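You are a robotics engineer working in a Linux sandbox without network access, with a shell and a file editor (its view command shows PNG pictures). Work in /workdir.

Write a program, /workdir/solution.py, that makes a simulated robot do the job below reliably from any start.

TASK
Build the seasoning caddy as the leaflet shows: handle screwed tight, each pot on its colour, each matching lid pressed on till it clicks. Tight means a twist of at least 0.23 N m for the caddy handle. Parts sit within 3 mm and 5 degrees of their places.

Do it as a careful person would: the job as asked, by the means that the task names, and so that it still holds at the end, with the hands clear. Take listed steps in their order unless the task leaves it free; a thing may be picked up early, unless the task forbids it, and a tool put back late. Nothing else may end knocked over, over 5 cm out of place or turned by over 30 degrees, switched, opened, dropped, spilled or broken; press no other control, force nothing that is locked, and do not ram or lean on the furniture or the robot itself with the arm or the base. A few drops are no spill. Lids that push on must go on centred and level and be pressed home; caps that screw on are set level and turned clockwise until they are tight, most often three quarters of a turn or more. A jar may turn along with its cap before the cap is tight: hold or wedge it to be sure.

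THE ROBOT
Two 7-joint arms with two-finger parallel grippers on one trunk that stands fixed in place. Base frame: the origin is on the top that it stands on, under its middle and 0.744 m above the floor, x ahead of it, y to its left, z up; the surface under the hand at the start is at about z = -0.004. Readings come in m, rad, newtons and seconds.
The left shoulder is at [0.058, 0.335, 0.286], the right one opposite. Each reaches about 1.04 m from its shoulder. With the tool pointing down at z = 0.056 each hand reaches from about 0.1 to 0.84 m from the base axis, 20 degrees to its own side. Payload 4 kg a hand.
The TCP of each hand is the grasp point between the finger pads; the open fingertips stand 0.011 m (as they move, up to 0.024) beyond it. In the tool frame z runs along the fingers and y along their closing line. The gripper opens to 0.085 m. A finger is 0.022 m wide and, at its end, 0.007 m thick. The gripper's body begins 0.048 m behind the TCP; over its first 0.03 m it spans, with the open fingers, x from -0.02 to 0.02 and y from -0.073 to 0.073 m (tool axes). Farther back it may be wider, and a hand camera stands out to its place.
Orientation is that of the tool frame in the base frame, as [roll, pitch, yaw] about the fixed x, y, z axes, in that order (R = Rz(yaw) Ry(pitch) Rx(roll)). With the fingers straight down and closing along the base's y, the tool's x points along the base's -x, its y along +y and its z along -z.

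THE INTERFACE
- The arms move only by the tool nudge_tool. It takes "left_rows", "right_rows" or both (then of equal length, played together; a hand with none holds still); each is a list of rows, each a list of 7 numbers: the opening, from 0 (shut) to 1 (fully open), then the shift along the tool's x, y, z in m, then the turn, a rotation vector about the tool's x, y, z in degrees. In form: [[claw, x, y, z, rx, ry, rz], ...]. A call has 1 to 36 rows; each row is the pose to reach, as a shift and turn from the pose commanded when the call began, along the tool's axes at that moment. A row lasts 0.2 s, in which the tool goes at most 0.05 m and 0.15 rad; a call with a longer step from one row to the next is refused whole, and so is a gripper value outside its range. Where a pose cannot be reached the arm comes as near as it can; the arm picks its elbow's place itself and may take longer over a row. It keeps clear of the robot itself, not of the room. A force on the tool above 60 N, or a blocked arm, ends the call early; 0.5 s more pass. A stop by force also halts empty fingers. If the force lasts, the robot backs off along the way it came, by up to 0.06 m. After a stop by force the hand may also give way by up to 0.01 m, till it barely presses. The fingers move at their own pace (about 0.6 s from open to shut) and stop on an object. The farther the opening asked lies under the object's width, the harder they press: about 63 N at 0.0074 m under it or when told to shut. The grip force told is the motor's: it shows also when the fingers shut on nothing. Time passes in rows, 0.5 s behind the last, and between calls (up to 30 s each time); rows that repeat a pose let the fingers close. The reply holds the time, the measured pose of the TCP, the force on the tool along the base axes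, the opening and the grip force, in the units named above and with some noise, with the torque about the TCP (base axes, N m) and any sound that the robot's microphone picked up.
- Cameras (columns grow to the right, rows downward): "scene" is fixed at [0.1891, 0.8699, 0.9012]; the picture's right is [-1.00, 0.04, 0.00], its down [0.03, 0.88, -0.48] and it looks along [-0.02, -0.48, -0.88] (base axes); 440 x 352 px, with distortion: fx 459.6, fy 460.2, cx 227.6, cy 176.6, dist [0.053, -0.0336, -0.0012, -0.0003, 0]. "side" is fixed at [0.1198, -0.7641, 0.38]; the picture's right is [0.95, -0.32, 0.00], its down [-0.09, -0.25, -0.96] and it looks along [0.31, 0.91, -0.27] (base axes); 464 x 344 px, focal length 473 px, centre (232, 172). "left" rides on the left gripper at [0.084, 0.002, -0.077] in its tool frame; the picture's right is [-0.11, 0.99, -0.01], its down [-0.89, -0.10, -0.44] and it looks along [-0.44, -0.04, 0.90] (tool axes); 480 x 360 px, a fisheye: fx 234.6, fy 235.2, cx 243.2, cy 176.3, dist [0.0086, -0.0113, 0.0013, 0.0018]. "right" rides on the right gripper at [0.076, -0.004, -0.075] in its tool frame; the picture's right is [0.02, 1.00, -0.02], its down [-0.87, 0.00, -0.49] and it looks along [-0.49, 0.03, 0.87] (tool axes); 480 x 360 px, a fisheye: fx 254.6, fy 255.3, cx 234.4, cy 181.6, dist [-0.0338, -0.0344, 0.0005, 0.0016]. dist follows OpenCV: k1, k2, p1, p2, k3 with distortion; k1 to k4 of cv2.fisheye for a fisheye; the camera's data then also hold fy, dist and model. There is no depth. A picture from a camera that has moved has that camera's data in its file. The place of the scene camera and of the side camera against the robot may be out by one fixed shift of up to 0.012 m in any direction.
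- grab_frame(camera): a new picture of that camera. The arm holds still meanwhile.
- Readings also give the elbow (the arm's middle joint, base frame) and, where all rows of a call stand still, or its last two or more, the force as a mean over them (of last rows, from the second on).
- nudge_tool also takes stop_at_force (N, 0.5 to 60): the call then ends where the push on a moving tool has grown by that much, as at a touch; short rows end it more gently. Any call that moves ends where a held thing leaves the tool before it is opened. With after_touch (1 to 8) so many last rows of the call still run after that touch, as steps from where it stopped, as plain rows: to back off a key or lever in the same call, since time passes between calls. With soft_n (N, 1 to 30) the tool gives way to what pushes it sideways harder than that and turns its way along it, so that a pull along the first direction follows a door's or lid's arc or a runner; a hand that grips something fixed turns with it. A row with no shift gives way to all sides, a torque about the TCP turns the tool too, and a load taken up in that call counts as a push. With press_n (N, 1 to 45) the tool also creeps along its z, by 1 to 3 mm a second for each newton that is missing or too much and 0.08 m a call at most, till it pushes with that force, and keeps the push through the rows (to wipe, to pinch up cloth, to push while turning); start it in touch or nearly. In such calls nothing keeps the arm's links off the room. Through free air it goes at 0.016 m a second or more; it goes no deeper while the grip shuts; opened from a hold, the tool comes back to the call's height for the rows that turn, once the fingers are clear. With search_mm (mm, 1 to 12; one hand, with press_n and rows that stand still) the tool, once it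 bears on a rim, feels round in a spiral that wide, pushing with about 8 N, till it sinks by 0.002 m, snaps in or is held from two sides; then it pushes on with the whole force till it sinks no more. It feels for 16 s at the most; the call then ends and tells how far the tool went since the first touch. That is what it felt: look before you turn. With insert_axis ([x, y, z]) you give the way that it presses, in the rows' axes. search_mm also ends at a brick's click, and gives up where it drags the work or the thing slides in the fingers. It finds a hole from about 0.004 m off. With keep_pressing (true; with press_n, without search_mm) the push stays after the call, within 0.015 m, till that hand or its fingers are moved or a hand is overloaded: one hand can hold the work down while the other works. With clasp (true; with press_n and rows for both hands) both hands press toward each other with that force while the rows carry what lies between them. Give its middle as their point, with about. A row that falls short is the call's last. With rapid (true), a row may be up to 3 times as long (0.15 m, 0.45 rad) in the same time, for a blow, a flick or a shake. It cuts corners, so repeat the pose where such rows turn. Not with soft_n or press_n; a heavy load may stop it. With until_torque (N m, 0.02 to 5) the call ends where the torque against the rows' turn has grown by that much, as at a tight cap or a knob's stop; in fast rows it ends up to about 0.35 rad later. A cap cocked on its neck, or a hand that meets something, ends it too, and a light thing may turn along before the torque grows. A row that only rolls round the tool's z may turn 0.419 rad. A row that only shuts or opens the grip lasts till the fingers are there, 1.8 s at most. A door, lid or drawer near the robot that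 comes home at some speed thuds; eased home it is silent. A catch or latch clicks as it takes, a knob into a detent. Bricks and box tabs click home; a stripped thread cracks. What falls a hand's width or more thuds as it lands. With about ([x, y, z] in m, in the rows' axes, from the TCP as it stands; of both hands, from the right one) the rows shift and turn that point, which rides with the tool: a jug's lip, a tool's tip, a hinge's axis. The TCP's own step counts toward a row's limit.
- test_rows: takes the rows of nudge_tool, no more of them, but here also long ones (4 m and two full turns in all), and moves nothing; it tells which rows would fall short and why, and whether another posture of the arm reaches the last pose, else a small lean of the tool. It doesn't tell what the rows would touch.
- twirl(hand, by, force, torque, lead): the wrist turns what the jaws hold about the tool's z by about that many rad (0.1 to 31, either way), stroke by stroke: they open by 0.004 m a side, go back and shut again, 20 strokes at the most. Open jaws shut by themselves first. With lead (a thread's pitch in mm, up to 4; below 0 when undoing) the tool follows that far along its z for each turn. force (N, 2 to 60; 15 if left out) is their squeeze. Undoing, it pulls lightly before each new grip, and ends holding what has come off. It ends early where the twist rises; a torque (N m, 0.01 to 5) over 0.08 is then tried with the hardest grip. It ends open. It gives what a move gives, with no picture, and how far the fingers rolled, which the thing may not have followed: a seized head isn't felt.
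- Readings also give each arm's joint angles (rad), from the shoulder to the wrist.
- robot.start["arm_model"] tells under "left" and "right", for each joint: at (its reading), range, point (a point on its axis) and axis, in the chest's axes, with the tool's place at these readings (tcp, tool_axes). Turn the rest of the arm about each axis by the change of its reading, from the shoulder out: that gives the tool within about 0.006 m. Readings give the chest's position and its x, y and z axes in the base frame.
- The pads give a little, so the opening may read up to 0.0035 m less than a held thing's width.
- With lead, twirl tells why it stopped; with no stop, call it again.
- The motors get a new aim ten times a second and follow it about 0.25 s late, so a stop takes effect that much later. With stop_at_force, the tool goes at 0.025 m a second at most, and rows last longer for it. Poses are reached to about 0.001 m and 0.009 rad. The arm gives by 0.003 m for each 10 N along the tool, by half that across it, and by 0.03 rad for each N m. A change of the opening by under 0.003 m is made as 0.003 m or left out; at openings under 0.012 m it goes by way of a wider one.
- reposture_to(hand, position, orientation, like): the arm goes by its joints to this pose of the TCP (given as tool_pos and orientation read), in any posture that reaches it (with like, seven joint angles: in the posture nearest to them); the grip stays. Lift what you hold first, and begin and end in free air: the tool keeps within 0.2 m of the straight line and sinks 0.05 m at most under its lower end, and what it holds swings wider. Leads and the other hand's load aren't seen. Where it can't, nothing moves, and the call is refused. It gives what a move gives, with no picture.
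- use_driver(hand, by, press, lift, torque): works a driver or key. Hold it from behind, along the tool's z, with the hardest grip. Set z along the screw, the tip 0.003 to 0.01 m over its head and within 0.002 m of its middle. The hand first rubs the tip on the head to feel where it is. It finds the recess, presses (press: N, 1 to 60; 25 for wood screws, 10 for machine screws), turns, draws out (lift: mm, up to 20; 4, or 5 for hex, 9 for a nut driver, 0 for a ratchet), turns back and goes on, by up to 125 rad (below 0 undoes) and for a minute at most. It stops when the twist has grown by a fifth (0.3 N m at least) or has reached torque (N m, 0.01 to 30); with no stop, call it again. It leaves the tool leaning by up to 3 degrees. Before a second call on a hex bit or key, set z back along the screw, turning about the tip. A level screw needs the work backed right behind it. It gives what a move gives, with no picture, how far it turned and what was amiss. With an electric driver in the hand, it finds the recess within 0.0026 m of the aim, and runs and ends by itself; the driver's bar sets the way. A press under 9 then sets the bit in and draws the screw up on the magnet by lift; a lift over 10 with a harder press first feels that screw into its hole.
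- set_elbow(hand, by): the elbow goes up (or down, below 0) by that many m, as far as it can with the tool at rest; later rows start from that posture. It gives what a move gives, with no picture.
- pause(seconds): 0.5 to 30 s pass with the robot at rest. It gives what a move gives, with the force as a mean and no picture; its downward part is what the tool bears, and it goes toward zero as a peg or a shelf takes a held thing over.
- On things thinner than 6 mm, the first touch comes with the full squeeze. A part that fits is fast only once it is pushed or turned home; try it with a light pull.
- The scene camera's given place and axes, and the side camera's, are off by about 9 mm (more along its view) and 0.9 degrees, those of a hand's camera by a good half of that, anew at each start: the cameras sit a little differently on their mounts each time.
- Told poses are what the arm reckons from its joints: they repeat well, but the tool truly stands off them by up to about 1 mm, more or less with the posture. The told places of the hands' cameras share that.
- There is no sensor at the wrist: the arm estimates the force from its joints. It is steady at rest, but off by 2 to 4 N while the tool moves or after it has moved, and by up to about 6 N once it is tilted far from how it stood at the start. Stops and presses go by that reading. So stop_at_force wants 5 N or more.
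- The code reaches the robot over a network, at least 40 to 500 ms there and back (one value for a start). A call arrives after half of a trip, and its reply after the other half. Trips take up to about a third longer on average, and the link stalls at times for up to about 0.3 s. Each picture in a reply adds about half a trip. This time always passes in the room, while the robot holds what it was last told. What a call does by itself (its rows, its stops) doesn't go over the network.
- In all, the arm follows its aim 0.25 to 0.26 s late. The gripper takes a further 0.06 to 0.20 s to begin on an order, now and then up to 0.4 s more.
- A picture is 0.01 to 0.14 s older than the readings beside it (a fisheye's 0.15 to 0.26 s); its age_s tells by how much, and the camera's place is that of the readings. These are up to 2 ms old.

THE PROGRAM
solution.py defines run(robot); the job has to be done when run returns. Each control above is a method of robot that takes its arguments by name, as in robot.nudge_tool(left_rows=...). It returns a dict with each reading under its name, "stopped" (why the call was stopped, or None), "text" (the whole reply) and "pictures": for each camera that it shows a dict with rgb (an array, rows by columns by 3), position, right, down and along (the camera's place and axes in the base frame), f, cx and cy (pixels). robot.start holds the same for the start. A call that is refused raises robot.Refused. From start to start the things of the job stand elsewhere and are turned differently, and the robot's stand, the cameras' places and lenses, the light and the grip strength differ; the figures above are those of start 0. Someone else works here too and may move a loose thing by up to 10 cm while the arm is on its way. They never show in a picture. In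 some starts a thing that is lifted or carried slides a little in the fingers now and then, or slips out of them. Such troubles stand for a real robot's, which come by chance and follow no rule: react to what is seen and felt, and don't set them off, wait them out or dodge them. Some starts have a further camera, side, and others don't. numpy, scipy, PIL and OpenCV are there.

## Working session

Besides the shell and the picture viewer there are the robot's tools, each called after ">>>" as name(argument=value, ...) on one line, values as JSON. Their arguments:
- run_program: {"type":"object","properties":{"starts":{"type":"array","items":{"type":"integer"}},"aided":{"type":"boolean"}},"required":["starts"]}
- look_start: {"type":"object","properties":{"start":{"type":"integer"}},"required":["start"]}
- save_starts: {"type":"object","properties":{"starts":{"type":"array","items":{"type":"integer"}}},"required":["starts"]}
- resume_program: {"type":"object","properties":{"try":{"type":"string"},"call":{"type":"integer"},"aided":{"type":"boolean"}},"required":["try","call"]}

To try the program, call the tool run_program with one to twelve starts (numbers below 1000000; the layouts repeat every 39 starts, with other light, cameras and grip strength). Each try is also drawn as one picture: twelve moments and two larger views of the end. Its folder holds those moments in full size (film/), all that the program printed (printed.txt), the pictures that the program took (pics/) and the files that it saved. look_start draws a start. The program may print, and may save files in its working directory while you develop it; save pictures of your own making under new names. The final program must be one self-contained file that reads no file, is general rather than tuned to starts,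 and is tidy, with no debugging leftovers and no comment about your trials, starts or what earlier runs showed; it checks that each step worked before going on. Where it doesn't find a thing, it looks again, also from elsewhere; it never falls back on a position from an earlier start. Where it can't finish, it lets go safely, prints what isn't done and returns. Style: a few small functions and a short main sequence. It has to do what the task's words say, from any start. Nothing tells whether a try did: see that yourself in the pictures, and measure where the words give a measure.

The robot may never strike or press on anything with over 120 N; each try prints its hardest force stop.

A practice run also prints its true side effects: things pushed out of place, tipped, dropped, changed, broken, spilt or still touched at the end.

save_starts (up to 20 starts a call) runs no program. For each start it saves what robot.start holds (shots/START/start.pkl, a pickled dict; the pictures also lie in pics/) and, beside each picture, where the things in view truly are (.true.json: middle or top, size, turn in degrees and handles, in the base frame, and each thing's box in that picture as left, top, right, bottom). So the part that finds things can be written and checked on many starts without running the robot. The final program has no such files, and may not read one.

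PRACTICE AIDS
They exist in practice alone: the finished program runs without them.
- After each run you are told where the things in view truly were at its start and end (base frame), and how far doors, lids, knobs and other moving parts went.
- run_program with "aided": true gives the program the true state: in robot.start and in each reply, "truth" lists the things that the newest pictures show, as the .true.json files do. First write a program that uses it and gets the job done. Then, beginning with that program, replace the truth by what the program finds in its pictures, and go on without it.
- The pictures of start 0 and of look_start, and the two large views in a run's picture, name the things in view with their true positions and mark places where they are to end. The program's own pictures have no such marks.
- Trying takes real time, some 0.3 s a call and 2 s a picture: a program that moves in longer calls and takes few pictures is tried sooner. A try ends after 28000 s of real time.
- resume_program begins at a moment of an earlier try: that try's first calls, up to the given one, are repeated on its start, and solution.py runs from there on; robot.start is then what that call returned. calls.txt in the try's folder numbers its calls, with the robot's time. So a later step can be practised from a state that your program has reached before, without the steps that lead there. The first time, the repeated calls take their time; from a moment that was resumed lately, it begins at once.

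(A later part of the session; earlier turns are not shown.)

```bash
cd /workdir && for d in runs/018_start*; do echo "== $d"; grep -c -i crack $d/dbg.txt; grep "until_torque" $d/dbg.txt | tail -2 | sed -E 's/q\[[^]]*\]//' | cut -c1-420; done; grep -B3 -A8 "until_torque" runs/018_start21/dbg.txt | tail -28 | sed -E 's/q\[[^]]*\]//' | cut -c1-330
```

```text
== runs/018_start0
0
   #392 nudge l 33 t856 p[0.2696, 0.3183, 0.16]  F[-1.6, -0.5, 2.0] T[-0.1, 0.01, -0.17] w0.0328 g62.6 {'press_n': 30, 'insert_axis': [0.0, 0.0, 1.0], 'until_torque': 0.36} ['stopped in row 11 (left hand): the torque grew by the amount asked; the commanded pose is now the measured one']
   #399 nudge l 33 t864 p[0.2705, 0.3182, 0.1598]  F[-0.9, 0.8, 4.6] T[-0.74, 0.35, -0.12] w0.0328 g63.0 {'press_n': 30, 'insert_axis': [0.0, 0.0, 1.0], 'until_torque': 0.36} ['stopped in row 2 (left hand): the torque grew by the amount asked; the commanded pose is now the measured one']
== runs/018_start10
0
   #469 nudge l 33 t1081 p[0.2985, 0.288, 0.1579]  F[-2.3, -0.3, 0.7] T[0.46, 0.0, 0.0] w0.032 g68.6 {'press_n': 30, 'insert_axis': [0.0, -0.0, 1.0], 'until_torque': 0.36} ['stopped in row 26 (left hand): the torque grew by the amount asked; the commanded pose is now the measured one']
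   #476 nudge l 33 t1094 p[0.2986, 0.2869, 0.1567]  F[-1.7, -1.1, 1.4] T[0.33, 0.19, 0.03] w0.032 g68.4 {'press_n': 30, 'insert_axis': [0.0, -0.0, 1.0], 'until_torque': 0.36} ['stopped in row 2 (left hand): the torque grew by the amount asked; the commanded pose is now the measured one']
== runs/018_start14
0
== runs/018_start19
0
   #895 nudge l 33 t2037 p[0.2845, 0.328, 0.1528]  F[-0.3, 0.5, 2.1] T[-0.12, 0.32, -0.06] w0.0305 g78.8 {'press_n': 30, 'insert_axis': [-0.0, 0.0, 1.0], 'until_torque': 0.36} ['hardest press of base, trunk or arm so far: 68 N', 'stops so far: 2', 'stopped in row 29 (left hand): the torque grew by the amount asked; the commanded pose is now the measured one']
   #902 nudge l 33 t2050 p[0.2853, 0.3281, 0.1504]  F[2.7, -0.4, -0.3] T[-0.5, 0.36, 0.15] w0.0307 g78.4 {'press_n': 30, 'insert_axis': [-0.0, 0.0, 1.0], 'until_torque': 0.36} ['hardest press of base, trunk or arm so far: 68 N', 'stops so far: 2', 'stopped in row 2 (left hand): the torque grew by the amount asked; the commanded pose is now the measured one']
== runs/018_start21
0
   #419 nudge l 33 t961 p[0.3153, -0.1574, 0.1413]  F[-1.5, 1.3, 0.5] T[0.19, -0.13, -0.02] w0.03 g51.5 {'press_n': 30, 'insert_axis': [-0.0, 0.0, 1.0], 'until_torque': 0.36} ['stopped in row 16 (left hand): the torque grew by the amount asked; the commanded pose is now the measured one']
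   #426 nudge l 33 t972 p[0.316, -0.1585, 0.1427]  F[-2.8, 1.5, 1.3] T[0.12, -0.24, -0.05] w0.0296 g51.9 {'press_n': 30, 'insert_axis': [-0.0, 0.0, 1.0], 'until_torque': 0.36} ['stopped in row 3 (left hand): the torque grew by the amount asked; the commanded pose is now the measured one']
== runs/018_start23
0
   #1315 nudge r 33 t3147 p[0.3007, -0.2259, 0.1467]  F[-1.4, 1.3, 1.0] T[-0.3, 0.02, 0.07] w0.0293 g71.6 {'press_n': 30, 'insert_axis': [-0.0, -0.0001, 1.0], 'until_torque': 0.36} ['stopped in row 14 (right hand): the torque grew by the amount asked; the commanded pose is now the measured one']
   #1322 nudge r 33 t3156 p[0.3002, -0.2271, 0.1463]  F[-0.4, 0.9, 0.3] T[-0.12, 0.25, 0.04] w0.0293 g71.7 {'press_n': 30, 'insert_axis': [-0.0, -0.0001, 1.0], 'until_torque': 0.36} ['stopped in row 2 (right hand): the torque grew by the amount asked; the commanded pose is now the measured one']
== runs/018_start25
0
   #410 nudge r 33 t904 p[0.272, -0.3429, 0.1614]  F[0.0, -1.6, 1.4] T[-0.02, 0.08, 0.23] w0.0337 g39.5 {'press_n': 30, 'insert_axis': [-0.0, -0.0, 1.0], 'until_torque': 0.36} ['stopped in row 3 (right hand): the torque grew by the amount asked; the commanded pose is now the measured one']
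   #417 nudge r 33 t911 p[0.2721, -0.3421, 0.1601]  F[-0.5, -2.0, 2.7] T[0.19, 0.0, 0.12] w0.034 g39.8 {'press_n': 30, 'insert_axis': [-0.0, -0.0, 1.0], 'until_torque': 0.36} ['stopped in row 2 (right hand): the torque grew by the amount asked; the commanded pose is now the measured one']
== runs/018_start26
0
   #431 nudge l 33 t998 p[0.3522, 0.2429, 0.1535]  F[0.3, 0.3, -0.5] T[0.15, 0.26, -0.15] w0.0308 g79.4 {'press_n': 30, 'insert_axis': [-0.0, 0.0, 1.0], 'until_torque': 0.36} ['stopped in row 21 (left hand): the torque grew by the amount asked; the commanded pose is now the measured one']
   #438 nudge l 33 t1010 p[0.3521, 0.2422, 0.1522]  F[-0.6, -2.3, 2.0] T[0.53, 0.31, 0.01] w0.0311 g79.6 {'press_n': 30, 'insert_axis': [-0.0, 0.0, 1.0], 'until_torque': 0.36} ['stopped in row 3 (left hand): the torque grew by the amount asked; the commanded pose is now the measured one']
== runs/018_start33
0
   #418 nudge l 33 t908 p[0.246, -0.2155, 0.161]  F[-0.9, 1.6, 2.1] T[0.35, -0.11, -0.06] w0.032 g49.5 {'press_n': 30, 'insert_axis': [0.0, -0.0, 1.0], 'until_torque': 0.36} ['stopped in row 16 (left hand): the torque grew by the amount asked; the commanded pose is now the measured one']
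   #425 nudge l 33 t918 p[0.2458, -0.216, 0.1614]  F[-1.6, 0.8, 1.2] T[0.29, -0.19, -0.04] w0.032 g49.5 {'press_n': 30, 'insert_axis': [0.0, -0.0, 1.0], 'until_torque': 0.36} ['stopped in row 2 (left hand): the torque grew by the amount asked; the commanded pose is now the measured one']
== runs/018_start37
0
   #361 nudge r 33 t794 p[0.2859, -0.2877, 0.1612]  F[-2.6, -2.1, 2.5] T[0.25, -0.28, -0.02] w0.0339 g71.7 {'press_n': 30, 'insert_axis': [0.0, -0.0, 1.0], 'until_torque': 0.36} ['stopped in row 18 (right hand): the torque grew by the amount asked; the commanded pose is now the measured one']
   #368 nudge r 33 t804 p[0.2873, -0.2879, 0.161]  F[-2.8, -2.7, 0.9] T[0.12, -0.39, -0.02] w0.0339 g71.9 {'press_n': 30, 'insert_axis': [0.0, -0.0, 1.0], 'until_torque': 0.36} ['stopped in row 2 (right hand): the torque grew by the amount asked; the commanded pose is now the measured one']
== runs/018_start8
0
   #462 nudge l 33 t995 p[0.3378, 0.1346, 0.1503]  F[-0.5, 0.6, 0.7] T[0.0, 0.12, 0.09] w0.0309 g31.7 {'press_n': 30, 'insert_axis': [0.0, -0.0, 1.0], 'until_torque': 0.36} ['stopped in row 11 (left hand): the torque grew by the amount asked; the commanded pose is now the measured one']
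   #469 nudge l 33 t1004 p[0.3392, 0.1349, 0.1505]  F[-1.7, 0.8, 0.2] T[-0.04, 0.08, -0.03] w0.0309 g31.8 {'press_n': 30, 'insert_axis': [0.0, -0.0, 1.0], 'until_torque': 0.36} ['stopped in row 2 (left hand): the torque grew by the amount asked; the commanded pose is now the measured one']
   #409 nudge l 33 t940 p[0.3189, -0.1603, 0.1391]  F[-0.8, 2.1, 31.0] T[0.51, -0.04, -0.05] w0.03 g51.9 {'press_n': 30, 'insert_axis': [-0.0, 0.0, 1.0], 'until_torque': 0.36} 
   #410 nudge l 3 t941 p[0.3189, -0.1602, 0.1392]  F[1.2, -4.2, 10.3] T[0.23, -0.24, -0.04] w0.03 g51.5  
   #411 nudge l 1 t942 p[0.3182, -0.1595, 0.1394]  F[0.0, -2.0, 6.4] T[0.12, -0.33, -0.05] w0.03 g51.7  
   #412 nudge l 1 t943 p[0.3174, -0.1589, 0.1392]  F[-1.6, -2.3, 2.7] T[0.06, -0.5, -0.02] w0.03 g51.9  
   #413 nudge l 1 t944 p[0.317, -0.1576, 0.138]  F[-1.6, -1.6, 0.4] T[0.28, -0.22, -0.01] w0.0416 g0.0  
   #414 nudge l 1 t945 p[0.3171, -0.1579, 0.1382]  F[-1.6, -1.5, 0.4] T[0.28, -0.21, -0.01] w0.0416 g0.1  
   #415 pic 66 left
STROKE 165 [ 0.  -0.1 -4.8] [([0.316, -0.158], -90.0), (0.054, 90.0), (0.101, -98.0)]
   #416 nudge l 33 t953 p[0.3165, -0.1585, 0.1415]  F[-1.1, -1.1, 0.1] T[0.18, -0.18, -0.1] w0.0416 g0.0  
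   #417 nudge l 1 t954 p[0.3162, -0.1585, 0.1416]  F[-2.6, -1.7, 0.4] T[0.2, -0.19, -0.14] w0.03 g51.8  
   #418 nudge l 6 t956 p[0.3163, -0.1586, 0.1416]  F[-8.7, 7.9, 31.4] T[0.52, -0.01, -0.1] w0.03 g51.7 {'press_n': 30, 'insert_axis': [-0.0, 0.0, 1.0]} 
   #419 nudge l 33 t961 p[0.3153, -0.1574, 0.1413]  F[-1.5, 1.3, 0.5] T[0.19, -0.13, -0.02] w0.03 g51.5 {'press_n': 30, 'insert_axis': [-0.0, 0.0, 1.0], 'until_torque': 0.36} ['stopped in row 16 (left hand): the torque grew by the amount asked; the commanded pose is now the measured one']
   #420 nudge l 1 t962 p[0.315, -0.1589, 0.1413]  F[-1.0, -0.6, -0.9] T[0.06, -0.12, -0.04] w0.0412 g0.2  
   #421 nudge l 1 t963 p[0.315, -0.1589, 0.1415]  F[-0.9, -0.6, -0.8] T[0.06, -0.1, -0.03] w0.0412 g0.1  
   #422 pic 67 left
STROKE 75 [-2.1 -1.1 -1.5] [([0.316, -0.158], -90.0), (0.054, 90.0), (0.101, -173.0)]
   #423 nudge l 16 t967 p[0.317, -0.1591, 0.143]  F[-1.2, -1.3, -0.8] T[0.25, -0.22, -0.02] w0.0412 g0.0  
   #424 nudge l 1 t968 p[0.3171, -0.159, 0.1428]  F[-0.9, -1.0, -0.6] T[0.2, -0.21, -0.04] w0.0296 g51.6  
   #425 nudge l 6 t970 p[0.3172, -0.1591, 0.1428]  F[-5.7, 9.0, 30.5] T[0.57, 0.0, -0.04] w0.0296 g51.4 {'press_n': 30, 'insert_axis': [-0.0, 0.0, 1.0]} 
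   #426 nudge l 33 t972 p[0.316, -0.1585, 0.1427]  F[-2.8, 1.5, 1.3] T[0.12, -0.24, -0.05] w0.0296 g51.9 {'press_n': 30, 'insert_axis': [-0.0, 0.0, 1.0], 'until_torque': 0.36} ['stopped in row 3 (left hand): the torque grew by the amount asked; the commanded pose is now the measured one']
   #427 nudge l 1 t973 p[0.3163, -0.1588, 0.1427]  F[-1.2, -0.8, -0.9] T[0.05, -0.36, -0.04] w0.0412 g0.1  
   #428 nudge l 1 t974 p[0.3163, -0.1588, 0.1427]  F[-1.2, -0.8, -0.9] T[0.05, -0.36, -0.02] w0.0412 g0.0  
   #429 pic 68 left
STROKE 9 [-0.8 -1.  -0.3] [([0.316, -0.158], -88.0), (0.054, 91.0), (0.101, 179.0)]
   #430 nudge l 1 t976 p[0.3163, -0.1588, 0.1427]  F[-1.1, -0.8, -0.7] T[0.05, -0.37, -0.09] w0.0296 g51.6  
   #431 nudge l 5 t978 p[0.3163, -0.1589, 0.1427]  F[-6.9, 9.2, 30.5] T[0.46, -0.22, 0.33] w0.0296 g51.8 {'press_n': 30, 'keep_pressing': True} 
   #432 pic 69 left
   #433 nudge l 5 t980 p[0.3163, -0.159, 0.1427]  F[-6.6, 9.1, 29.9] T[0.52, -0.15, 0.4] w0.0296 g51.1 {'press_n': 30, 'keep_pressing': True} 
```

```bash
cd /workdir && for s in 10 19; do echo "== $s"; grep -vE "^   #" runs/018_start$s/dbg.txt | awk '/twist plate/{exit} {print}' | cut -c1-170; done
```

```text
== 10
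* calibrated base pic24 [0.2987 0.2862 0.0494] tilt0.0 ERR[ 0.7 -0.8  0.4] tt0 dyaw-0.2 0.001024
* survey plate pic24 [0.3577 0.0387 0.0197] tilt0.0 ERR[ 0.7 -1.3  0.7] tt0 dyaw-0.4 0.96
* survey handle pic24 [0.1778 0.0995 0.0151] tilt95.8 ERR[ 0.8 -0.5  0.1] tt96 0.63
* survey green lid pic24 [ 0.1391 -0.0129  0.0108] tilt0.0 ERR[ 0.1 -0.9 -0.2] tt0 0.8
* survey red lid pic24 [0.4421 0.2198 0.021 ] tilt0.0 ERR[ 1.1 -0.2 -0. ] tt0 0.89
* survey yellow lid pic24 [0.4077 0.5911 0.0219] tilt0.0 ERR[-0.3  0.1  0.9] tt0 0.75
* survey white lid pic24 [0.1539 0.3366 0.0118] tilt0.0 ERR[-0.1 -0.4  0.8] tt0 0.91
* survey green pot pic24 [0.4277 0.3899 0.0389] tilt0.0 ERR[ 0.7 -0.1  0.9] tt0 0.6
* survey red pot pic24 [0.1636 0.4165 0.029 ] tilt0.0 ERR[-0.4 -0.5  1. ] tt0 0.66
* survey yellow pot pic24 [0.4457 0.4766 0.0394] tilt0.0 ERR[0.7 0.6 1.4] tt0 0.6
* survey white pot pic24 [0.2406 0.6582 0.0287] tilt0.0 ERR[-0.4  0.2  0.7] tt0 0.59
* survey spacer pic24 [0.2425 0.0508 0.0199] tilt0.0 ERR[ 0.5 -1.2 -0.1] tt0 0.84
* refind spacer pic26 [0.2426 0.0512 0.0205] tilt0.0 ERR[ 0.6 -0.8  0.5] tt0 0.86
PLAN spacer left 0.5 0.0 0.0 17 True
* approach spacer pic27 [0.2426 0.0513 0.0208] tilt0.0 ERR[ 0.6 -0.7  0.8] tt0 0.95
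* in hand spacer pic28 [0.2988 0.2865 0.2393] tilt0.2 ERR[-0.2  0.5  1.3] tt0 0.71 foot moved [-0.1 -0.2 -0.1] [ 0.  0. -0.]
* caddy base pic28 [0.2987 0.2866 0.0494] tilt0.0 ERR[ 0.7 -0.4  0.4] tt0 dyaw-0.1 0.93
* in hand spacer pic29 [0.2982 0.2863 0.121 ] tilt0.2 ERR[ 0.2 -0.7  1. ] tt0 0.66 foot moved [0.5 0.  0.1] [-0.1  0.1  0. ]
* caddy base pic29 [0.2986 0.287  0.0494] tilt0.0 ERR[ 0.6 -0.   0.4] tt0 dyaw-0.2 0.9
LOWER [ 0.4 -0.  52.7]
LOWER [ 0.5 -0.1 52.8]
LOWER [ 0.7  0.1 52.6]
LOWER [-0.1  0.4 52.6]
* caddy base pic31 [0.2987 0.2871 0.0495] tilt0.0 ERR[0.7 0.1 0.5] tt0 dyaw-0.1 0.95
* SEAT spacer pic31 [0.2991 0.2879 0.0904] tilt0.0 ERR[ 0.1 -0.1  0.4] tt0 0.74 [ 0.3  0.8 52.2]
The spacer: it is not in its place.
* refind spacer pic33 [0.299  0.2879 0.0904] tilt0.0 ERR[ 0.  -0.1  0.4] tt0 0.46
PLAN spacer left 0.8 0.0 0.0 17 True
* approach spacer pic34 [0.2989 0.2882 0.09  ] tilt0.0 ERR[-0.1  0.2  0. ] tt0 0.59
* in hand spacer pic35 [0.2988 0.2869 0.2399] tilt0.1 ERR[-0.2 -0.1  0.9] tt0 0.61 foot moved [-0.  -0.  -0.3] [ 0.1 -0.  -0. ]
* caddy base pic35 [0.2984 0.287  0.0495] tilt0.0 ERR[ 0.4 -0.   0.5] tt0 dyaw-0.2 0.93
* in hand spacer pic36 [0.2978 0.2871 0.121 ] tilt0.1 ERR[-0.2  0.1  1. ] tt0 0.56 foot moved [ 0.1  0.  -0.1] [ 0.1 -0.  -0. ]
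* caddy base pic36 [0.2984 0.2868 0.0495] tilt0.0 ERR[ 0.4 -0.2  0.5] tt0 dyaw-0.2 0.9
LOWER [ 0.5 -0.1  0.9]
* caddy base pic38 [0.2986 0.287  0.0495] tilt0.0 ERR[0.6 0.  0.5] tt0 dyaw-0.2 0.94
* SEAT spacer pic38 [0.2991 0.2866 0.0383] tilt0.4 ERR[ 0.1 -0.4  0.3] tt0 0.46 [ 0.4 -0.5  0. ]
* refind plate pic40 [0.3578 0.0389 0.0198] tilt0.0 ERR[ 0.8 -1.1  0.8] tt0 dyaw-0.3 0.88
PLAN plate left 1.0 0.0 0.0 15.5 True
* caddy base pic42 [0.2983 0.287  0.0497] tilt0.0 ERR[0.3 0.  0.7] tt0 dyaw-0.2 0.9
* approach plate pic43 [0.3578 0.039  0.0203] tilt0.0 ERR[ 0.8 -1.   1.3] tt0 dyaw-0.3 0.81
* in hand plate pic44 [0.2974 0.2863 0.2402] tilt0.4 ERR[-0.6  0.3  1.2] tt0 dyaw-0.2 0.92 foot moved [-1.1  0.2 -0.1] [-0.2  0.1 -0. ]
* caddy base pic44 [0.2988 0.2873 0.0497] tilt0.0 ERR[0.8 0.3 0.7] tt0 dyaw-0.2 0.87
* in hand plate pic45 [0.2986 0.2876 0.1199] tilt0.1 ERR[-0.4  0.6  1.9] tt0 dyaw-0.3 0.85 foot moved [ 0.  -0.2  0.1] [-0.  -0.1  0.1]
* caddy base pic45 [0.2982 0.2871 0.0497] tilt0.0 ERR[0.2 0.1 0.7] tt0 dyaw-0.1 0.93
LOWER [ 0.5 -0.2  1.3]
* caddy base pic47 [0.2983 0.2872 0.0496] tilt0.0 ERR[0.3 0.2 0.6] tt0 dyaw-0.2 0.83
* SEAT plate pic47 [0.2981 0.2869 0.0654] tilt0.9 ERR[-0.9 -0.1  1.4] tt0 dyaw-0.2 0.87 [-0.  -0.3  1.4]
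* refind handle pic49 [0.1778 0.0996 0.0154] tilt96.3 ERR[ 0.8 -0.4  0.4] tt96 0.68
PLAN handle right 8.6 26.0 70.0 62.7 True
* caddy base pic51 [0.299  0.2864 0.0495] tilt0.0 ERR[ 1.  -0.6  0.5] tt0 dyaw-0.4 0.8
* approach handle pic52 [0.1778 0.0996 0.0154] tilt96.3 ERR[ 0.8 -0.4  0.4] tt96 0.61
The handle: the right arm stopped short.
* refind handle pic54 [0.2807 0.0668 0.1774] tilt0.0 ERR[-50.3 -21.2 156.4] tt83 0
* SOUGHT handle pic54 [0.3311 0.0873 0.0209] tilt83.9 ERR[ 0.1 -0.7 -0.1] tt83 0.77
PLAN handle left 5.5 34.0 50.0 62.7 True
* refind handle pic56 [0.3312 0.0874 0.0209] tilt83.8 ERR[ 0.2 -0.6 -0.1] tt83 0.62
PLAN handle left 5.5 34.0 50.0 62.7 True
* caddy base pic58 [0.2984 0.2872 0.0495] tilt0.0 ERR[0.4 0.2 0.5] tt0 dyaw-0.2 0.81
* approach handle pic59 [0.3312 0.0874 0.0209] tilt83.6 ERR[ 0.2 -0.6 -0.1] tt83 0.74
* in hand handle pic60 [0.2988 0.2867 0.2237] tilt0.7 ERR[ 0.8  0.7 -0.3] tt1 0.69 foot moved [0.1 0.3 0.2] [-0.3 -0.1  0.3]
* caddy base pic60 [0.299  0.2876 0.0495] tilt0.0 ERR[1.  0.6 0.5] tt0 dyaw-0.1 0.83
* in hand handle pic61 [0.2991 0.288  0.1452] tilt0.1 ERR[0.1 0.  0.2] tt0 0.67 foot moved [-0.2 -0.1  0.1] [-0.  -0.2  0. ]
* caddy base pic61 [0.2985 0.2876 0.0494] tilt0.0 ERR[0.5 0.6 0.4] tt0 dyaw-0.2 0.75
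LOWER [0.1 0.2 5.7]
* caddy base pic63 [0.2986 0.2873 0.0493] tilt0.0 ERR[-0.4  0.3  0.3] tt0 dyaw-0.2 0.82
* SEAT handle pic63 [0.298  0.2875 0.1186] tilt0.4 ERR[-1.   0.5 -0.4] tt0 0.72 [-0.9  0.1  4.9]
* caddy base pic65 [0.2987 0.287  0.0493] tilt0.0 ERR[-0.3 -0.   0.3] tt0 dyaw-0.2 0.82
== 19
* calibrated base pic24 [0.2855 0.3275 0.0486] tilt0.0 ERR[0.5 0.5 0.6] tt0 dyaw-0.4 0.000969
* survey plate pic24 [0.3784 0.0801 0.0195] tilt0.0 ERR[1.4 0.1 0.5] tt0 dyaw0.5 0.95
* survey handle pic24 [0.1854 0.1842 0.016 ] tilt97.2 ERR[1.4 0.2 1. ] tt97 0.49
* survey green lid pic24 [0.3479 0.1898 0.0224] tilt0.0 ERR[0.9 0.8 1.4] tt0 0.86
* survey red lid pic24 [ 0.1967 -0.0459  0.0097] tilt0.0 ERR[ 0.7  0.1 -1.3] tt0 0.78
* survey yellow lid pic24 [0.2082 0.6988 0.012 ] tilt0.0 ERR[0.2 0.8 1. ] tt0 0.72
* survey white lid pic24 [0.1965 0.4417 0.0229] tilt0.0 ERR[0.5 0.7 1.9] tt0 0.8
* survey green pot pic24 [0.3535 0.5015 0.0394] tilt0.0 ERR[0.5 1.5 2.4] tt0 0.61
* survey red pot pic24 [0.2694 0.5065 0.0391] tilt0.0 ERR[0.4 1.5 2.1] tt0 0.65
* survey yellow pot pic24 [0.4926 0.4171 0.0298] tilt0.0 ERR[0.6 1.1 2.8] tt0 0.64
* survey white pot pic24 [0.3696 0.6311 0.039 ] tilt0.0 ERR[-0.4  1.1  2. ] tt0 0.57
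* survey spacer pic24 [0.263  0.1032 0.0204] tilt0.0 ERR[1.  0.2 0.4] tt0 0.88
* refind spacer pic26 [0.263  0.1033 0.0204] tilt0.0 ERR[1.  0.3 0.4] tt0 0.89
PLAN spacer left 2.0 10.0 10.0 17 True
* approach spacer pic27 [0.263  0.1033 0.0206] tilt0.0 ERR[1.  0.3 0.6] tt0 0.97
* in hand spacer pic28 [0.2853 0.3276 0.2405] tilt0.3 ERR[0.3 0.6 1.5] tt0 0.65 foot moved [-0.2 -0.  -0.2] [ 0.  0. -0.]
* caddy base pic28 [0.2858 0.3278 0.0486] tilt0.0 ERR[0.8 0.8 0.6] tt0 dyaw-0.2 0.95
* in hand spacer pic29 [0.2857 0.328  0.1171] tilt0.1 ERR[0.7 0.  1.1] tt0 0.57 foot moved [-0.2  0.1 -0.4] [-0.  0.  0.]
* caddy base pic29 [0.2851 0.3274 0.0486] tilt0.0 ERR[0.1 0.4 0.6] tt0 dyaw-0.2 0.93
LOWER [-0.   0.3  0.9]
* caddy base pic31 [0.2853 0.3279 0.0484] tilt0.0 ERR[0.3 0.9 0.4] tt0 dyaw-0.3 0.89
* SEAT spacer pic31 [0.2851 0.3286 0.0369] tilt0.1 ERR[ 0.1  0.6 -0.1] tt0 0.61 [-0.3  0.7 -0.8]
* refind plate pic33 [0.3784 0.0802 0.0196] tilt0.0 ERR[1.4 0.2 0.6] tt0 dyaw0.5 0.92
PLAN plate left 2.1 10.0 10.0 15.5 True
* caddy base pic35 [0.2853 0.328  0.0482] tilt0.0 ERR[0.3 1.  0.2] tt0 dyaw-0.3 0.88
* approach plate pic36 [0.3783 0.0803 0.02  ] tilt0.0 ERR[1.3 0.3 1. ] tt0 dyaw0.5 0.91
* in hand plate pic37 [0.2858 0.3275 0.2419] tilt0.3 ERR[ 0.8 -0.5  1.9] tt0 dyaw-0.2 0.9 foot moved [ 0.1  0.2 -1.1] [ 0.1  0.2 -0.3]
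* caddy base pic37 [0.2855 0.3277 0.0482] tilt0.0 ERR[0.5 0.7 0.2] tt0 dyaw-0.2 0.94
* in hand plate pic38 [0.2856 0.3274 0.1153] tilt0.3 ERR[0.6 0.4 1.3] tt0 dyaw-0.2 0.81 foot moved [ 0.3 -0.   0.2] [ 0.1  0.  -0. ]
* caddy base pic38 [0.2851 0.3274 0.0483] tilt0.0 ERR[0.1 0.4 0.3] tt0 dyaw-0.2 0.93
LOWER [-0.2 -0.2  1.5]
* caddy base pic40 [0.2854 0.3281 0.0482] tilt0.0 ERR[0.4 1.1 0.2] tt0 dyaw-0.4 0.83
* SEAT plate pic40 [0.2844 0.3281 0.0627] tilt0.7 ERR[0.4 1.1 0.7] tt0 dyaw0.3 0.79 [-0.9  0.1  1. ]
* refind handle pic42 [0.1854 0.1843 0.0159] tilt97.0 ERR[1.4 0.3 0.9] tt97 0.52
PLAN handle right 13.3 17.0 90.0 62.7 True
* caddy base pic44 [0.2855 0.3272 0.0481] tilt0.0 ERR[0.5 0.2 0.1] tt0 dyaw-0.5 0.86
* approach handle pic45 [0.1855 0.1842 0.0162] tilt96.9 ERR[1.5 0.2 1.2] tt97 0.58
* in hand handle pic46 [0.2855 0.3286 0.2343] tilt0.3 ERR[ 0.5 -1.4 -0.7] tt1 0.62 foot moved [ 0.   0.1 -0.1] [0.  0.3 0. ]
* caddy base pic46 [0.2855 0.3272 0.0481] tilt0.0 ERR[0.5 0.2 0.1] tt0 dyaw-0.5 0.5
* in hand handle pic47 [0.2847 0.3279 0.1384] tilt0.6 ERR[ 0.7 -2.1 -0.6] tt1 0.71 foot moved [ 0.  -0.2  0. ] [0.  0.3 0.1]
* caddy base pic47 [0.2855 0.3269 0.048 ] tilt0.0 ERR[ 0.5 -0.1  0. ] tt0 dyaw1.3 0.48
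* caddy SOUGHT base pic47 [0.348  0.3821 0.0481] tilt0.0 ERR[63.  55.1  0.1] tt0 dyaw32.1 0.14
The handle: the caddy is not where it was.
* caddy base pic71 [0.3486 0.383  0.048 ] tilt0.0 ERR[63.6 56.   0. ] tt0 dyaw32.4 0.009
* caddy SOUGHT base pic71 [0.2854 0.3277 0.0481] tilt0.0 ERR[0.4 0.7 0.1] tt0 dyaw-0.4 0.36
* survey handle pic71 [0.3671 0.6334 0.0411] tilt17.0 ERR[137.1 415.4  20.1] tt83 0.47
* survey green lid pic71 [0.3377 0.1929 0.0226] tilt0.0 ERR[0.7 0.9 1.6] tt0 0.88
* survey red lid pic71 [ 0.1965 -0.0463  0.0092] tilt0.0 ERR[ 0.5 -0.3 -1.8] tt0 0.77
* survey yellow lid pic71 [0.2082 0.6987 0.0118] tilt0.0 ERR[0.2 0.7 0.8] tt0 0.69
* survey white lid pic71 [0.1962 0.4417 0.0225] tilt0.0 ERR[0.2 0.7 1.5] tt0 0.8
* survey green pot pic71 [0.3535 0.5014 0.0395] tilt0.0 ERR[0.5 1.4 2.5] tt0 0.63
* survey red pot pic71 [0.2693 0.5066 0.0393] tilt0.0 ERR[0.3 1.6 2.3] tt0 0.59
* survey yellow pot pic71 [0.4928 0.4172 0.0288] tilt0.0 ERR[0.8 1.2 1.8] tt0 0.64
* survey white pot pic71 [0.3696 0.6313 0.0395] tilt0.0 ERR[-0.4  1.3  2.5] tt0 0.5
* refind handle pic73 [0.372  0.6344 0.0423] tilt19.7 ERR[142.  416.4  21.3] tt83 0.041
* SOUGHT handle pic73 [0.3783 0.5873 0.0351] tilt30.8 ERR[148.3 369.3  14.1] tt83 0.25
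PLAN handle left 3.5 31.0 0.0 62.7 True
* refind handle pic75 [0.3785 0.5888 0.0355] tilt31.4 ERR[148.5 370.8  14.5] tt83 0.017
* SOUGHT handle pic75 [0.3882 0.4831 0.0187] tilt99.4 ERR[158.2 265.1  -2.3] tt83 0.18
PLAN handle left 17.1 1.0 12.0 9 False
* refind handle pic77 [0.3881 0.484  0.0199] tilt102.6 ERR[158.1 266.   -1.1] tt83 0.089
* SOUGHT handle pic77 [0.2698 0.3117 0.1124] tilt30.6 ERR[39.8 93.7 91.4] tt83 0.33
PLAN handle left 1.1 21.0 10.0 62.7 True
* refind handle pic79 [0.2701 0.3123 0.1133] tilt30.4 ERR[40.1 94.3 92.3] tt83 0
* SOUGHT handle pic79 [0.2311 0.2184 0.021 ] tilt83.0 ERR[1.1 0.4 0. ] tt83 0.56
PLAN handle right 8.5 27.0 60.0 62.7 True
The handle: it is not where it was.
* caddy base pic103 [0.2855 0.3276 0.048 ] tilt0.0 ERR[ 0.5  0.6 -0. ] tt0 dyaw-0.4 0.38
* caddy SOUGHT base pic103 [0.2868 0.328  0.0482] tilt0.0 ERR[1.8 1.  0.2] tt0 dyaw-12.5 0.66
* survey handle pic103 [0.2735 0.5021 0.0386] tilt13.5 ERR[ 43.5 284.1  17.6] tt83 0.44
* survey green lid pic103 [0.3376 0.1927 0.0225] tilt0.0 ERR[0.6 0.7 1.5] tt0 0.88
* survey red lid pic103 [ 0.197  -0.0461  0.0107] tilt0.0 ERR[ 1.  -0.1 -0.3] tt0 0.76
* survey yellow lid pic103 [0.2083 0.6986 0.0121] tilt0.0 ERR[0.3 0.6 1.1] tt0 0.71
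* survey white lid pic103 [0.1964 0.4419 0.0227] tilt0.0 ERR[0.4 0.9 1.7] tt0 0.8
* survey green pot pic103 [0.3535 0.5015 0.0397] tilt0.0 ERR[0.5 1.5 2.7] tt0 0.63
* survey red pot pic103 [0.2693 0.5068 0.0393] tilt0.0 ERR[0.3 1.8 2.3] tt0 0.5
* survey yellow pot pic103 [0.4929 0.4174 0.0285] tilt0.0 ERR[0.9 1.4 1.5] tt0 0.68
* survey white pot pic103 [0.3699 0.6308 0.0392] tilt0.0 ERR[-0.1  0.8  2.2] tt0 0.62
* refind handle pic105 [0.2691 0.5068 0.0438] tilt12.5 ERR[ 39.1 288.8  22.8] tt83 0.11
* SOUGHT handle pic105 [0.3036 0.3998 0.0261] tilt74.4 ERR[ 73.6 181.8   5.1] tt83 0.29
PLAN handle left 16.4 44.0 60.0 62.7 True
* refind handle pic107 [0.3031 0.3991 0.0218] tilt79.4 ERR[ 73.1 181.1   0.8] tt83 0.15
* SOUGHT handle pic107 [0.3649 0.2849 0.0294] tilt31.2 ERR[134.9  66.9   8.4] tt83 0.36
PLAN handle left 4.2 25.0 10.0 62.7 True
* refind handle pic109 [0.3647 0.2858 0.0293] tilt33.2 ERR[134.7  67.8   8.3] tt83 0
* SOUGHT handle pic109 [0.2308 0.2183 0.0209] tilt84.5 ERR[ 0.8  0.3 -0.1] tt83 0.49
PLAN handle right 10.4 21.0 70.0 62.7 True
* refind handle pic111 [0.2309 0.2183 0.0212] tilt84.4 ERR[0.9 0.3 0.2] tt83 0.45
PLAN handle right 10.3 20.0 70.0 62.7 True
* caddy base pic113 [0.2866 0.3282 0.0482] tilt0.0 ERR[1.6 1.2 0.2] tt0 dyaw-12.5 0.58
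* approach handle pic114 [0.2308 0.2182 0.0211] tilt84.3 ERR[0.8 0.2 0.1] tt83 0.47
The handle: the right arm stopped short.
* caddy base pic138 [0.2868 0.3281 0.0484] tilt0.0 ERR[1.8 1.1 0.4] tt0 dyaw-12.5 0.66
* survey handle pic138 [0.268  0.0789 0.0433] tilt0.0 ERR[ 1.  -0.1  0.3] tt0 0.84
* survey green lid pic138 [0.3378 0.1928 0.0224] tilt0.0 ERR[0.8 0.8 1.4] tt0 0.89
* survey red lid pic138 [ 0.1969 -0.046   0.0103] tilt0.0 ERR[ 0.9 -0.  -0.7] tt0 0.8
* survey yellow lid pic138 [0.2082 0.6989 0.0116] tilt0.0 ERR[0.2 0.9 0.6] tt0 0.71
* survey white lid pic138 [0.1964 0.4417 0.0227] tilt0.0 ERR[0.4 0.7 1.7] tt0 0.81
* survey green pot pic138 [0.3534 0.5018 0.0389] tilt0.0 ERR[0.4 1.8 1.9] tt0 0.64
* survey red pot pic138 [0.2694 0.5066 0.0392] tilt0.0 ERR[0.4 1.6 2.2] tt0 0.64
* survey yellow pot pic138 [0.4929 0.4174 0.0292] tilt0.0 ERR[0.9 1.4 2.2] tt0 0.66
* survey white pot pic138 [0.3696 0.6311 0.0391] tilt0.0 ERR[-0.4  1.1  2.1] tt0 0.59
* refind handle pic140 [0.2681 0.079  0.0429] tilt0.0 ERR[ 1.1 -0.  -0.1] tt0 0.79
PLAN handle left 0.4 0.0 0.0 62.7 True
* caddy base pic142 [0.2866 0.3282 0.0484] tilt0.0 ERR[1.6 1.2 0.4] tt0 dyaw-12.5 0.65
* approach handle pic143 [0.268  0.079  0.0431] tilt0.0 ERR[ 1.  -0.   0.1] tt0 0.92
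* in hand handle pic144 [0.2874 0.3287 0.2196] tilt0.5 ERR[0.4 0.7 0.6] tt1 0.72 foot moved [-0.5 -0.3 -0.5] [ 0.2 -0.3  0. ]
* caddy base pic144 [0.2872 0.3284 0.0484] tilt0.0 ERR[2.2 1.4 0.4] tt0 dyaw-12.4 0.64
* in hand handle pic145 [0.2871 0.3283 0.14  ] tilt0.3 ERR[0.1 0.3 1. ] tt1 0.7 foot moved [ 0.2  0.2 -0.2] [-0.1 -0.1 -0. ]
* caddy base pic145 [0.2868 0.3285 0.0484] tilt0.0 ERR[1.8 1.5 0.4] tt0 dyaw-12.5 0.64
LOWER [ 0.2  0.2 16. ]
LOWER [-2.8 -1.   5.5]
* caddy base pic147 [0.286  0.3284 0.0484] tilt0.0 ERR[2.  1.4 0.4] tt0 dyaw-12.5 0.61
* SEAT handle pic147 [0.2851 0.3279 0.1135] tilt0.4 ERR[ 1.1  0.9 -0.5] tt0 0.76 [-0.6 -0.5  4.2]
* caddy base pic149 [0.2852 0.3281 0.0483] tilt0.0 ERR[1.2 1.1 0.3] tt0 dyaw-12.3 0.65
```

```bash
cd /workdir && grep -A14 -E "^\* approach handle pic52" runs/018_start10/dbg.txt | cut -c1-520; echo ------; grep -A22 -E "^\* approach handle pic114" runs/018_start19/dbg.txt | cut -c1-620; echo; grep -n -m3 "hardest press" runs/018_start19/dbg.txt | cut -c1-700; for d in runs/018_start*; do echo $d $(grep -o "hardest press[^']*" $d/dbg.txt | tail -1) $(grep -o "stops so far[^']*" $d/dbg.txt | tail -1); done
```

```text
* approach handle pic52 [0.1778 0.0996 0.0154] tilt96.3 ERR[ 0.8 -0.4  0.4] tt96 0.61
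   #285 nudge r 1 t626 p[0.1578, 0.0737, 0.0863] q[2.04, 0.54, 0.69, 2.35, 1.09, -0.1, -1.69] F[-1.0, -0.7, 0.0] T[0.09, -0.42, 0.13] w0.0435 g0.1  
   #286 nudge r 15 t630 p[0.1577, 0.0735, 0.0263] q[2.04, 0.78, 0.72, 2.38, 0.66, -0.34, -1.34] F[-0.6, -1.4, 0.9] T[0.19, -0.23, 0.14] w0.0435 g0.1 {'stop_at_force': 8} 
   #287 nudge r 1 t632 p[0.1578, 0.0734, 0.0268] q[2.04, 0.78, 0.72, 2.39, 0.66, -0.35, -1.33] F[-0.6, -0.1, 1.0] T[0.01, -0.24, 0.01] w0.0326 g42.3  
   #288 nudge r 6 t634 p[0.1571, 0.0734, 0.0666] q[2.01, 0.61, 0.67, 2.37, 0.72, -0.17, -1.33] F[0.4, -0.7, -1.1] T[0.17, -0.11, -0.1] w0.0326 g42.0  
   #289 nudge r 5 t636 p[0.1567, 0.0725, 0.2605] q[1.62, 0.06, 0.1, 2.07, 0.41, 0.66, -0.88] F[-0.6, -0.9, -0.9] T[0.17, -0.27, 0.14] w0.0326 g42.4  
   #290 repos r 0 t648 p[0.2225, 0.1763, 0.2597] q[0.98, 0.26, -0.05, 2.05, -1.22, 0.43, 3.02] F[-0.8, 0.8, 0.0] T[-0.09, -0.22, -0.19] w0.0326 g42.4  
   #291 reposture_to REFUSED it found no way there; nothing moved
   #292 nudge r 23 t654 p[0.2965, 0.2653, 0.259] q[0.19, 1.75, -2.06, 1.73, 1.59, 0.9, 3.06] F[-1.5, 0.1, -0.8] T[0.27, -0.23, -0.31] w0.0326 g42.1  ['right hand out of reach, approached as far as the arm can: row 22 (row 22: joint 7 at its end (1 is at the shoulder); short by 0.006 m and 0.105 rad)']
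   #293 reposture_to REFUSED it found no way there; nothing moved
   #294 nudge r 28 t661 p[0.264, 0.0664, 0.2614] q[1.25, 0.79, -0.82, 1.95, 1.41, 1.89, 0.43] F[-0.3, -0.5, -2.2] T[0.07, -0.34, 0.19] w0.0326 g42.2  
   #295 nudge r 3 t662 p[0.2641, 0.0665, 0.2108] q[1.35, 0.84, -0.64, 1.98, 1.4, 1.76, 0.33] F[-0.2, -0.2, -2.0] T[0.16, -0.52, 0.32] w0.0326 g42.4  ["right hand out of reach, approached as far as the arm can: row 2 (row 2: the arm would meet the robot's body; short by 0.02 m and 0.0 rad)"]
   #296 nudge r 33 t663 p[0.2642, 0.0664, 0.2099] q[1.35, 0.84, -0.64, 1.98, 1.4, 1.76, 0.32] F[-1.4, 0.1, -1.8] T[0.08, -0.5, 0.29] w0.0326 g42.4 {'stop_at_force': 8} ["right hand out of reach, approached as far as the arm can: row 2 (row 2: the arm would meet the robot's body; short by 0.005 m and 0.0 rad)"]
   #297 nudge r 1 t665 p[0.2642, 0.0665, 0.21] q[1.35, 0.84, -0.64, 1.98, 1.4, 1.76, 0.32] F[-1.2, 0.1, -1.6] T[0.08, -0.53, 0.31] w0.0449 g0.0  ['heard: thud']
   #298 nudge r 3 t666 p[0.2648, 0.0656, 0.2398] q[1.34, 0.77, -0.66, 1.97, 1.38, 1.77, 0.4] F[0.2, -1.0, -0.9] T[0.17, -0.3, 0.21] w0.0449 g0.1  
------
* approach handle pic114 [0.2308 0.2182 0.0211] tilt84.3 ERR[0.8 0.2 0.1] tt83 0.47
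   #601 nudge r 1 t1318 p[0.2052, 0.1925, 0.1003] q[1.43, 0.61, 0.07, 1.84, 0.26, 0.38, -1.46] F[3.0, 0.3, -0.8] T[0.02, 0.32, 0.16] w0.042 g0.0  ['hardest press of base, trunk or arm so far: 68 N', 'stops so far: 2']
   #602 nudge r 15 t1322 p[0.202, 0.2076, 0.0422] q[1.47, 0.74, 0.12, 1.83, 0.26, 0.26, -1.5] F[2.3, 0.8, -1.9] T[0.07, 0.19, 0.22] w0.042 g0.2 {'stop_at_force': 8} ['hardest press of base, trunk or arm so far: 68 N', 'stops so far: 2']
   #603 nudge r 1 t1323 p[0.2019, 0.2075, 0.042] q[1.47, 0.74, 0.12, 1.83, 0.26, 0.26, -1.5] F[2.3, 0.9, -1.7] T[0.07, 0.2, 0.22] w0.0307 g46.1  ['hardest press of base, trunk or arm so far: 68 N', 'stops so far: 2']
   #604 nudge r 5 t1324 p[0.2026, 0.2081, 0.0823] q[1.45, 0.66, 0.09, 1.8, 0.25, 0.36, -1.47] F[1.5, 1.1, -2.2] T[-0.07, -0.01, -0.12] w0.0307 g46.2  ['hardest press of base, trunk or arm so far: 68 N', 'stops so far: 2']
   #605 nudge r 5 t1326 p[0.2021, 0.2074, 0.2606] q[1.4, 0.4, 0.02, 1.57, 0.18, 0.85, -1.35] F[2.4, 1.8, -2.0] T[-0.15, 0.15, 0.04] w0.0307 g46.2  ['hardest press of base, trunk or arm so far: 68 N', 'stops so far: 2']
   #606 repos r 0 t1337 p[0.2445, 0.2601, 0.2598] q[1.04, 0.43, -0.06, 1.76, -0.88, 0.44, 2.19] F[1.6, -0.1, -2.3] T[0.04, -0.12, 0.21] w0.0307 g45.9  ['hardest press of base, trunk or arm so far: 68 N', 'stops so far: 2']
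   #607 reposture_to REFUSED it found no way there; nothing moved
   #608 nudge r 27 t1344 p[0.2911, 0.3093, 0.2607] q[0.22, 1.61, -1.85, 1.68, 1.61, 0.63, 3.06] F[0.0, 1.7, -3.0] T[0.32, -0.23, 0.1] w0.0307 g46.1  ['right hand out of reach, approached as far as the arm can: row 27 (row 27: joint 7 at its end (1 is at the shoulder); short by 0.002 m and 0.052 rad)', 'hardest press of base, trunk or arm so far: 68 N', 'stops so far: 2']
   #609 reposture_to REFUSED it found no way there; nothing moved
   #610 nudge r 13 t1347 p[0.2739, 0.1947, 0.2609] q[0.59, 1.12, -1.7, 2.04, 2.0, 1.72, 1.31] F[3.4, 3.6, -2.4] T[-0.06, -0.06, -0.1] w0.0307 g45.5  ['hardest press of base, trunk or arm so far: 68 N', 'stops so far: 2']
   #611 repos r 0 t1353 p[0.2488, 0.083, 0.2601] q[1.74, 0.74, -0.02, 1.66, 1.02, 1.6, 0.65] F[1.5, 6.1, -1.0] T[-0.08, -0.26, -1.26] w0.0307 g45.7  ['hardest press of base, trunk or arm so far: 68 N', 'stops so far: 2']
   #612 nudge r 3 t1354 p[0.2491, 0.0833, 0.1546] q[1.74, 0.94, -0.02, 1.68, 1.03, 1.49, 0.46] F[2.0, 4.0, 0.1] T[0.11, -0.07, -0.65] w0.0307 g45.9  ['hardest press of base, trunk or arm so far: 68 N', 'stops so far: 2']
   #613 nudge r 33 t1361 p[0.2491, 0.0831, 0.0744] q[1.74, 1.12, -0.02, 1.63, 1.04, 1.42, 0.35] F[2.1, 3.5, -1.0] T[-0.13, -0.38, -0.67] w0.0307 g45.6 {'stop_at_force': 8} ['hardest press of base, trunk or arm so far: 68 N', 'stops so far: 2', "stopped in row 31 (right hand): the force on the tool changed by as much as was asked; the commanded pose now lies on the row's line, as far along as "]
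   #614 nudge r 1 t1362 p[0.249, 0.0833, 0.0743] q[1.74, 1.12, -0.02, 1.63, 1.04, 1.42, 0.35] F[2.0, 3.7, -1.4] T[-0.1, -0.38, -0.67] w0.0425 g0.6  ['hardest press of base, trunk or arm so far: 68 N', 'stops so far: 2']
   #615 nudge r 4 t1363 p[0.2488, 0.0831, 0.1044] q[1.74, 1.05, -0.02, 1.65, 1.04, 1.45, 0.39] F[2.1, 4.3, -1.0] T[-0.04, -0.3, -1.07] w0.0425 g0.0  ['hardest press of base, trunk or arm so far: 68 N', 'stops so far: 2']
   #616 nudge r 4 t1365 p[0.249, 0.0827, 0.2607] q[1.72, 0.74, -0.05, 1.66, 1.03, 1.62, 0.65] F[1.8, 4.0, -1.7] T[-0.09, -0.46, -0.97] w0.0425 g0.1  ['hardest press of base, trunk or arm so far: 68 N', 'stops so far: 2']
The handle: the right arm stopped short.
   #617 repos r 0 t1370 p[0.2999, -0.119, 0.293] q[1.36, -0.01, 0.05, 2.12, 0.68, 1.14, -0.83] F[2.6, 2.3, -1.4] T[-0.25, 0.18, -0.42] w0.0425 g0.1  ['hardest press of base, trunk or arm so far: 68 N', 'stops so far: 2']
   #618 repos r 0 t1373 p[0.289, -0.2583, 0.3258] q[0.29, -0.16, -0.0, 1.94, -0.0, 1.36, -1.56] F[1.4, 0.9, -0.7] T[-0.2, 0.2, -0.04] w0.0425 g0.0  ['hardest press of base, trunk or arm so far: 68 N', 'stops so far: 2']
   #619 repos l 0 t1378 p[0.1677, 0.5074, 0.3037] q[-0.99, -0.23, 0.03, 2.06, 0.01, 1.31, -0.19] F[1.5, 0.3, 0.6] T[-0.13, 0.34, -0.03] w0.0848 g0.0  ['hardest press of base, trunk or arm so far: 68 N', 'stops so far: 2']
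   #620 repos l 0 t1383 p[0.244, 0.4264, 0.2821] q[-0.48, -0.21, 0.01, 2.13, 0.0, 1.23, 1.2] F[1.1, 0.2, 1.3] T[-0.04, 0.23, 0.13] w0.0848 g0.0  ['hardest press of base, trunk or arm so far: 68 N', 'stops so far: 2']
   #621 repos l 0 t1388 p[0.2672, 0.318, 0.2601] q[0.08, -0.19, 0.02, 2.18, 0.0, 1.14, 2.59] F[1.2, -0.4, -0.6] T[0.12, 0.3, 0.01] w0.0848 g0.1  ['hardest press of base, trunk or arm so far: 68 N', 'stops so far: 2']

326:   #284 nudge r 33 t545 p[0.306, 0.1958, 0.2702] q[0.87, 2.14, -2.02, 2.22, 0.7, -2.03, 2.33] F[0.1, 5.2, -2.7] T[0.42, -0.63, -0.78] w0.0307 g38.9 {'stop_at_force': 8} ['the right upper arm leant on something, up to 69 N', 'hardest press of base, trunk or arm so far: 68 N', 'stops so far: 2', 'stopped in row 6 (right hand): the arm was blocked (upper arm on something outside); the commanded pose is now the measured one']
327:   #285 nudge r 1 t546 p[0.3065, 0.1953, 0.2705] q[0.88, 2.14, -2.03, 2.23, 0.69, -2.03, 2.33] F[0.3, 5.0, -3.6] T[0.48, -0.7, -0.86] w0.0425 g0.2  ['the right upper arm leant on something, up to 13 N', 'heard: thud', 'hardest press of base, trunk or arm so far: 68 N', 'stops so far: 2']
328:   #286 nudge r 4 t548 p[0.3067, 0.1955, 0.3002] q[0.93, 2.1, -2.13, 2.23, 0.67, -2.05, 2.42] F[0.4, 4.3, -2.8] T[0.43, -0.61, -0.86] w0.0425 g0.0  ['hardest press of base, trunk or arm so far: 68 N', 'stops so far: 2']
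runs/018_start0
runs/018_start10
runs/018_start14
runs/018_start19 hardest press of base, trunk or arm so far: 68 N stops so far: 2
runs/018_start21
runs/018_start23
runs/018_start25
runs/018_start26
runs/018_start33
runs/018_start37
runs/018_start8
```

```bash
cd /workdir && grep -A16 -E "^\* caddy base pic29" runs/018_start10/dbg.txt | sed -E 's/q\[[^]]*\]//' | cut -c1-330; ls runs/018_start19; cat runs/018_start19/printed.txt | tail -20
```

```text
* caddy base pic29 [0.2986 0.287  0.0494] tilt0.0 ERR[ 0.6 -0.   0.4] tt0 dyaw-0.2 0.9
   #136 nudge l 1 t345 p[0.2987, 0.2875, 0.1412]  F[0.0, -2.3, 0.8] T[0.36, -0.05, -0.08] w0.0211 g40.5  
   #137 nudge l 33 t349 p[0.2988, 0.2874, 0.1111]  F[-0.3, -1.7, 0.9] T[0.46, 0.03, 0.14] w0.0211 g40.4 {'stop_at_force': 8} ["stopped in row 18 (left hand): the force on the tool changed by as much as was asked; the commanded pose now lies on the row's line, as far along as t"]
LOWER [ 0.4 -0.  52.7]
   #138 nudge l 10 t352 p[0.2989, 0.2874, 0.1111]  F[-2.2, -1.4, 12.0] T[0.43, 0.13, 0.14] w0.0211 g39.8 {'press_n': 12, 'insert_axis': [-0.002, 0.0016, 1.0]} 
   #139 nudge l 1 t353 p[0.2986, 0.2874, 0.112]  F[-0.5, -1.8, -0.2] T[0.39, 0.04, 0.06] w0.0211 g39.4  
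   #140 nudge l 30 t355 p[0.2989, 0.2873, 0.1112]  F[0.0, -1.3, -0.3] T[0.2, 0.15, 0.08] w0.0211 g40.1 {'stop_at_force': 8} ["stopped in row 3 (left hand): the force on the tool changed by as much as was asked; the commanded pose now lies on the row's line, as far along as th"]
LOWER [ 0.5 -0.1 52.8]
   #141 nudge l 10 t358 p[0.299, 0.2872, 0.1111]  F[-2.4, -0.9, 14.0] T[0.22, 0.25, 0.09] w0.0211 g40.4 {'press_n': 12, 'insert_axis': [-0.002, 0.0016, 1.0]} 
   #142 nudge l 2 t359 p[0.2991, 0.2874, 0.1121]  F[-0.5, -0.9, -0.2] T[0.12, -0.04, 0.2] w0.0211 g41.2  
   #143 nudge l 30 t360 p[0.2991, 0.2875, 0.111]  F[0.0, -0.7, 0.4] T[0.25, 0.15, -0.06] w0.0211 g40.3 {'stop_at_force': 8} ["stopped in row 3 (left hand): the force on the tool changed by as much as was asked; the commanded pose now lies on the row's line, as far along as th"]
LOWER [ 0.7  0.1 52.6]
   #144 nudge l 10 t363 p[0.2993, 0.2875, 0.111]  F[-1.9, -0.3, 11.9] T[0.27, 0.24, -0.04] w0.0211 g40.2 {'press_n': 12, 'insert_axis': [-0.002, 0.0016, 1.0]} 
   #145 nudge l 1 t364 p[0.2983, 0.2877, 0.111]  F[1.3, -1.8, 0.3] T[0.4, 0.3, 0.09] w0.0211 g40.1  
   #146 nudge l 30 t365 p[0.2983, 0.2878, 0.111]  F[1.3, -1.6, 0.7] T[0.41, 0.35, 0.09] w0.0211 g40.4 {'stop_at_force': 8} ["stopped in row 3 (left hand): the force on the tool changed by as much as was asked; the commanded pose now lies on the row's line, as far along as th"]
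LOWER [-0.1  0.4 52.6]
   #147 nudge l 1 t367 p[0.2983, 0.2877, 0.111]  F[1.1, -1.6, 0.5] T[0.45, 0.37, 0.07] w0.0333 g0.1  
calls.txt
dbg.txt
film
film.png
log.pkl
pics
printed.txt
solution.py
The handle: the caddy is not where it was.
The handle: it is not where it was.
The handle: the right arm stopped short.
The caddy is built.
real 2655 cpu 196 MB 334
```

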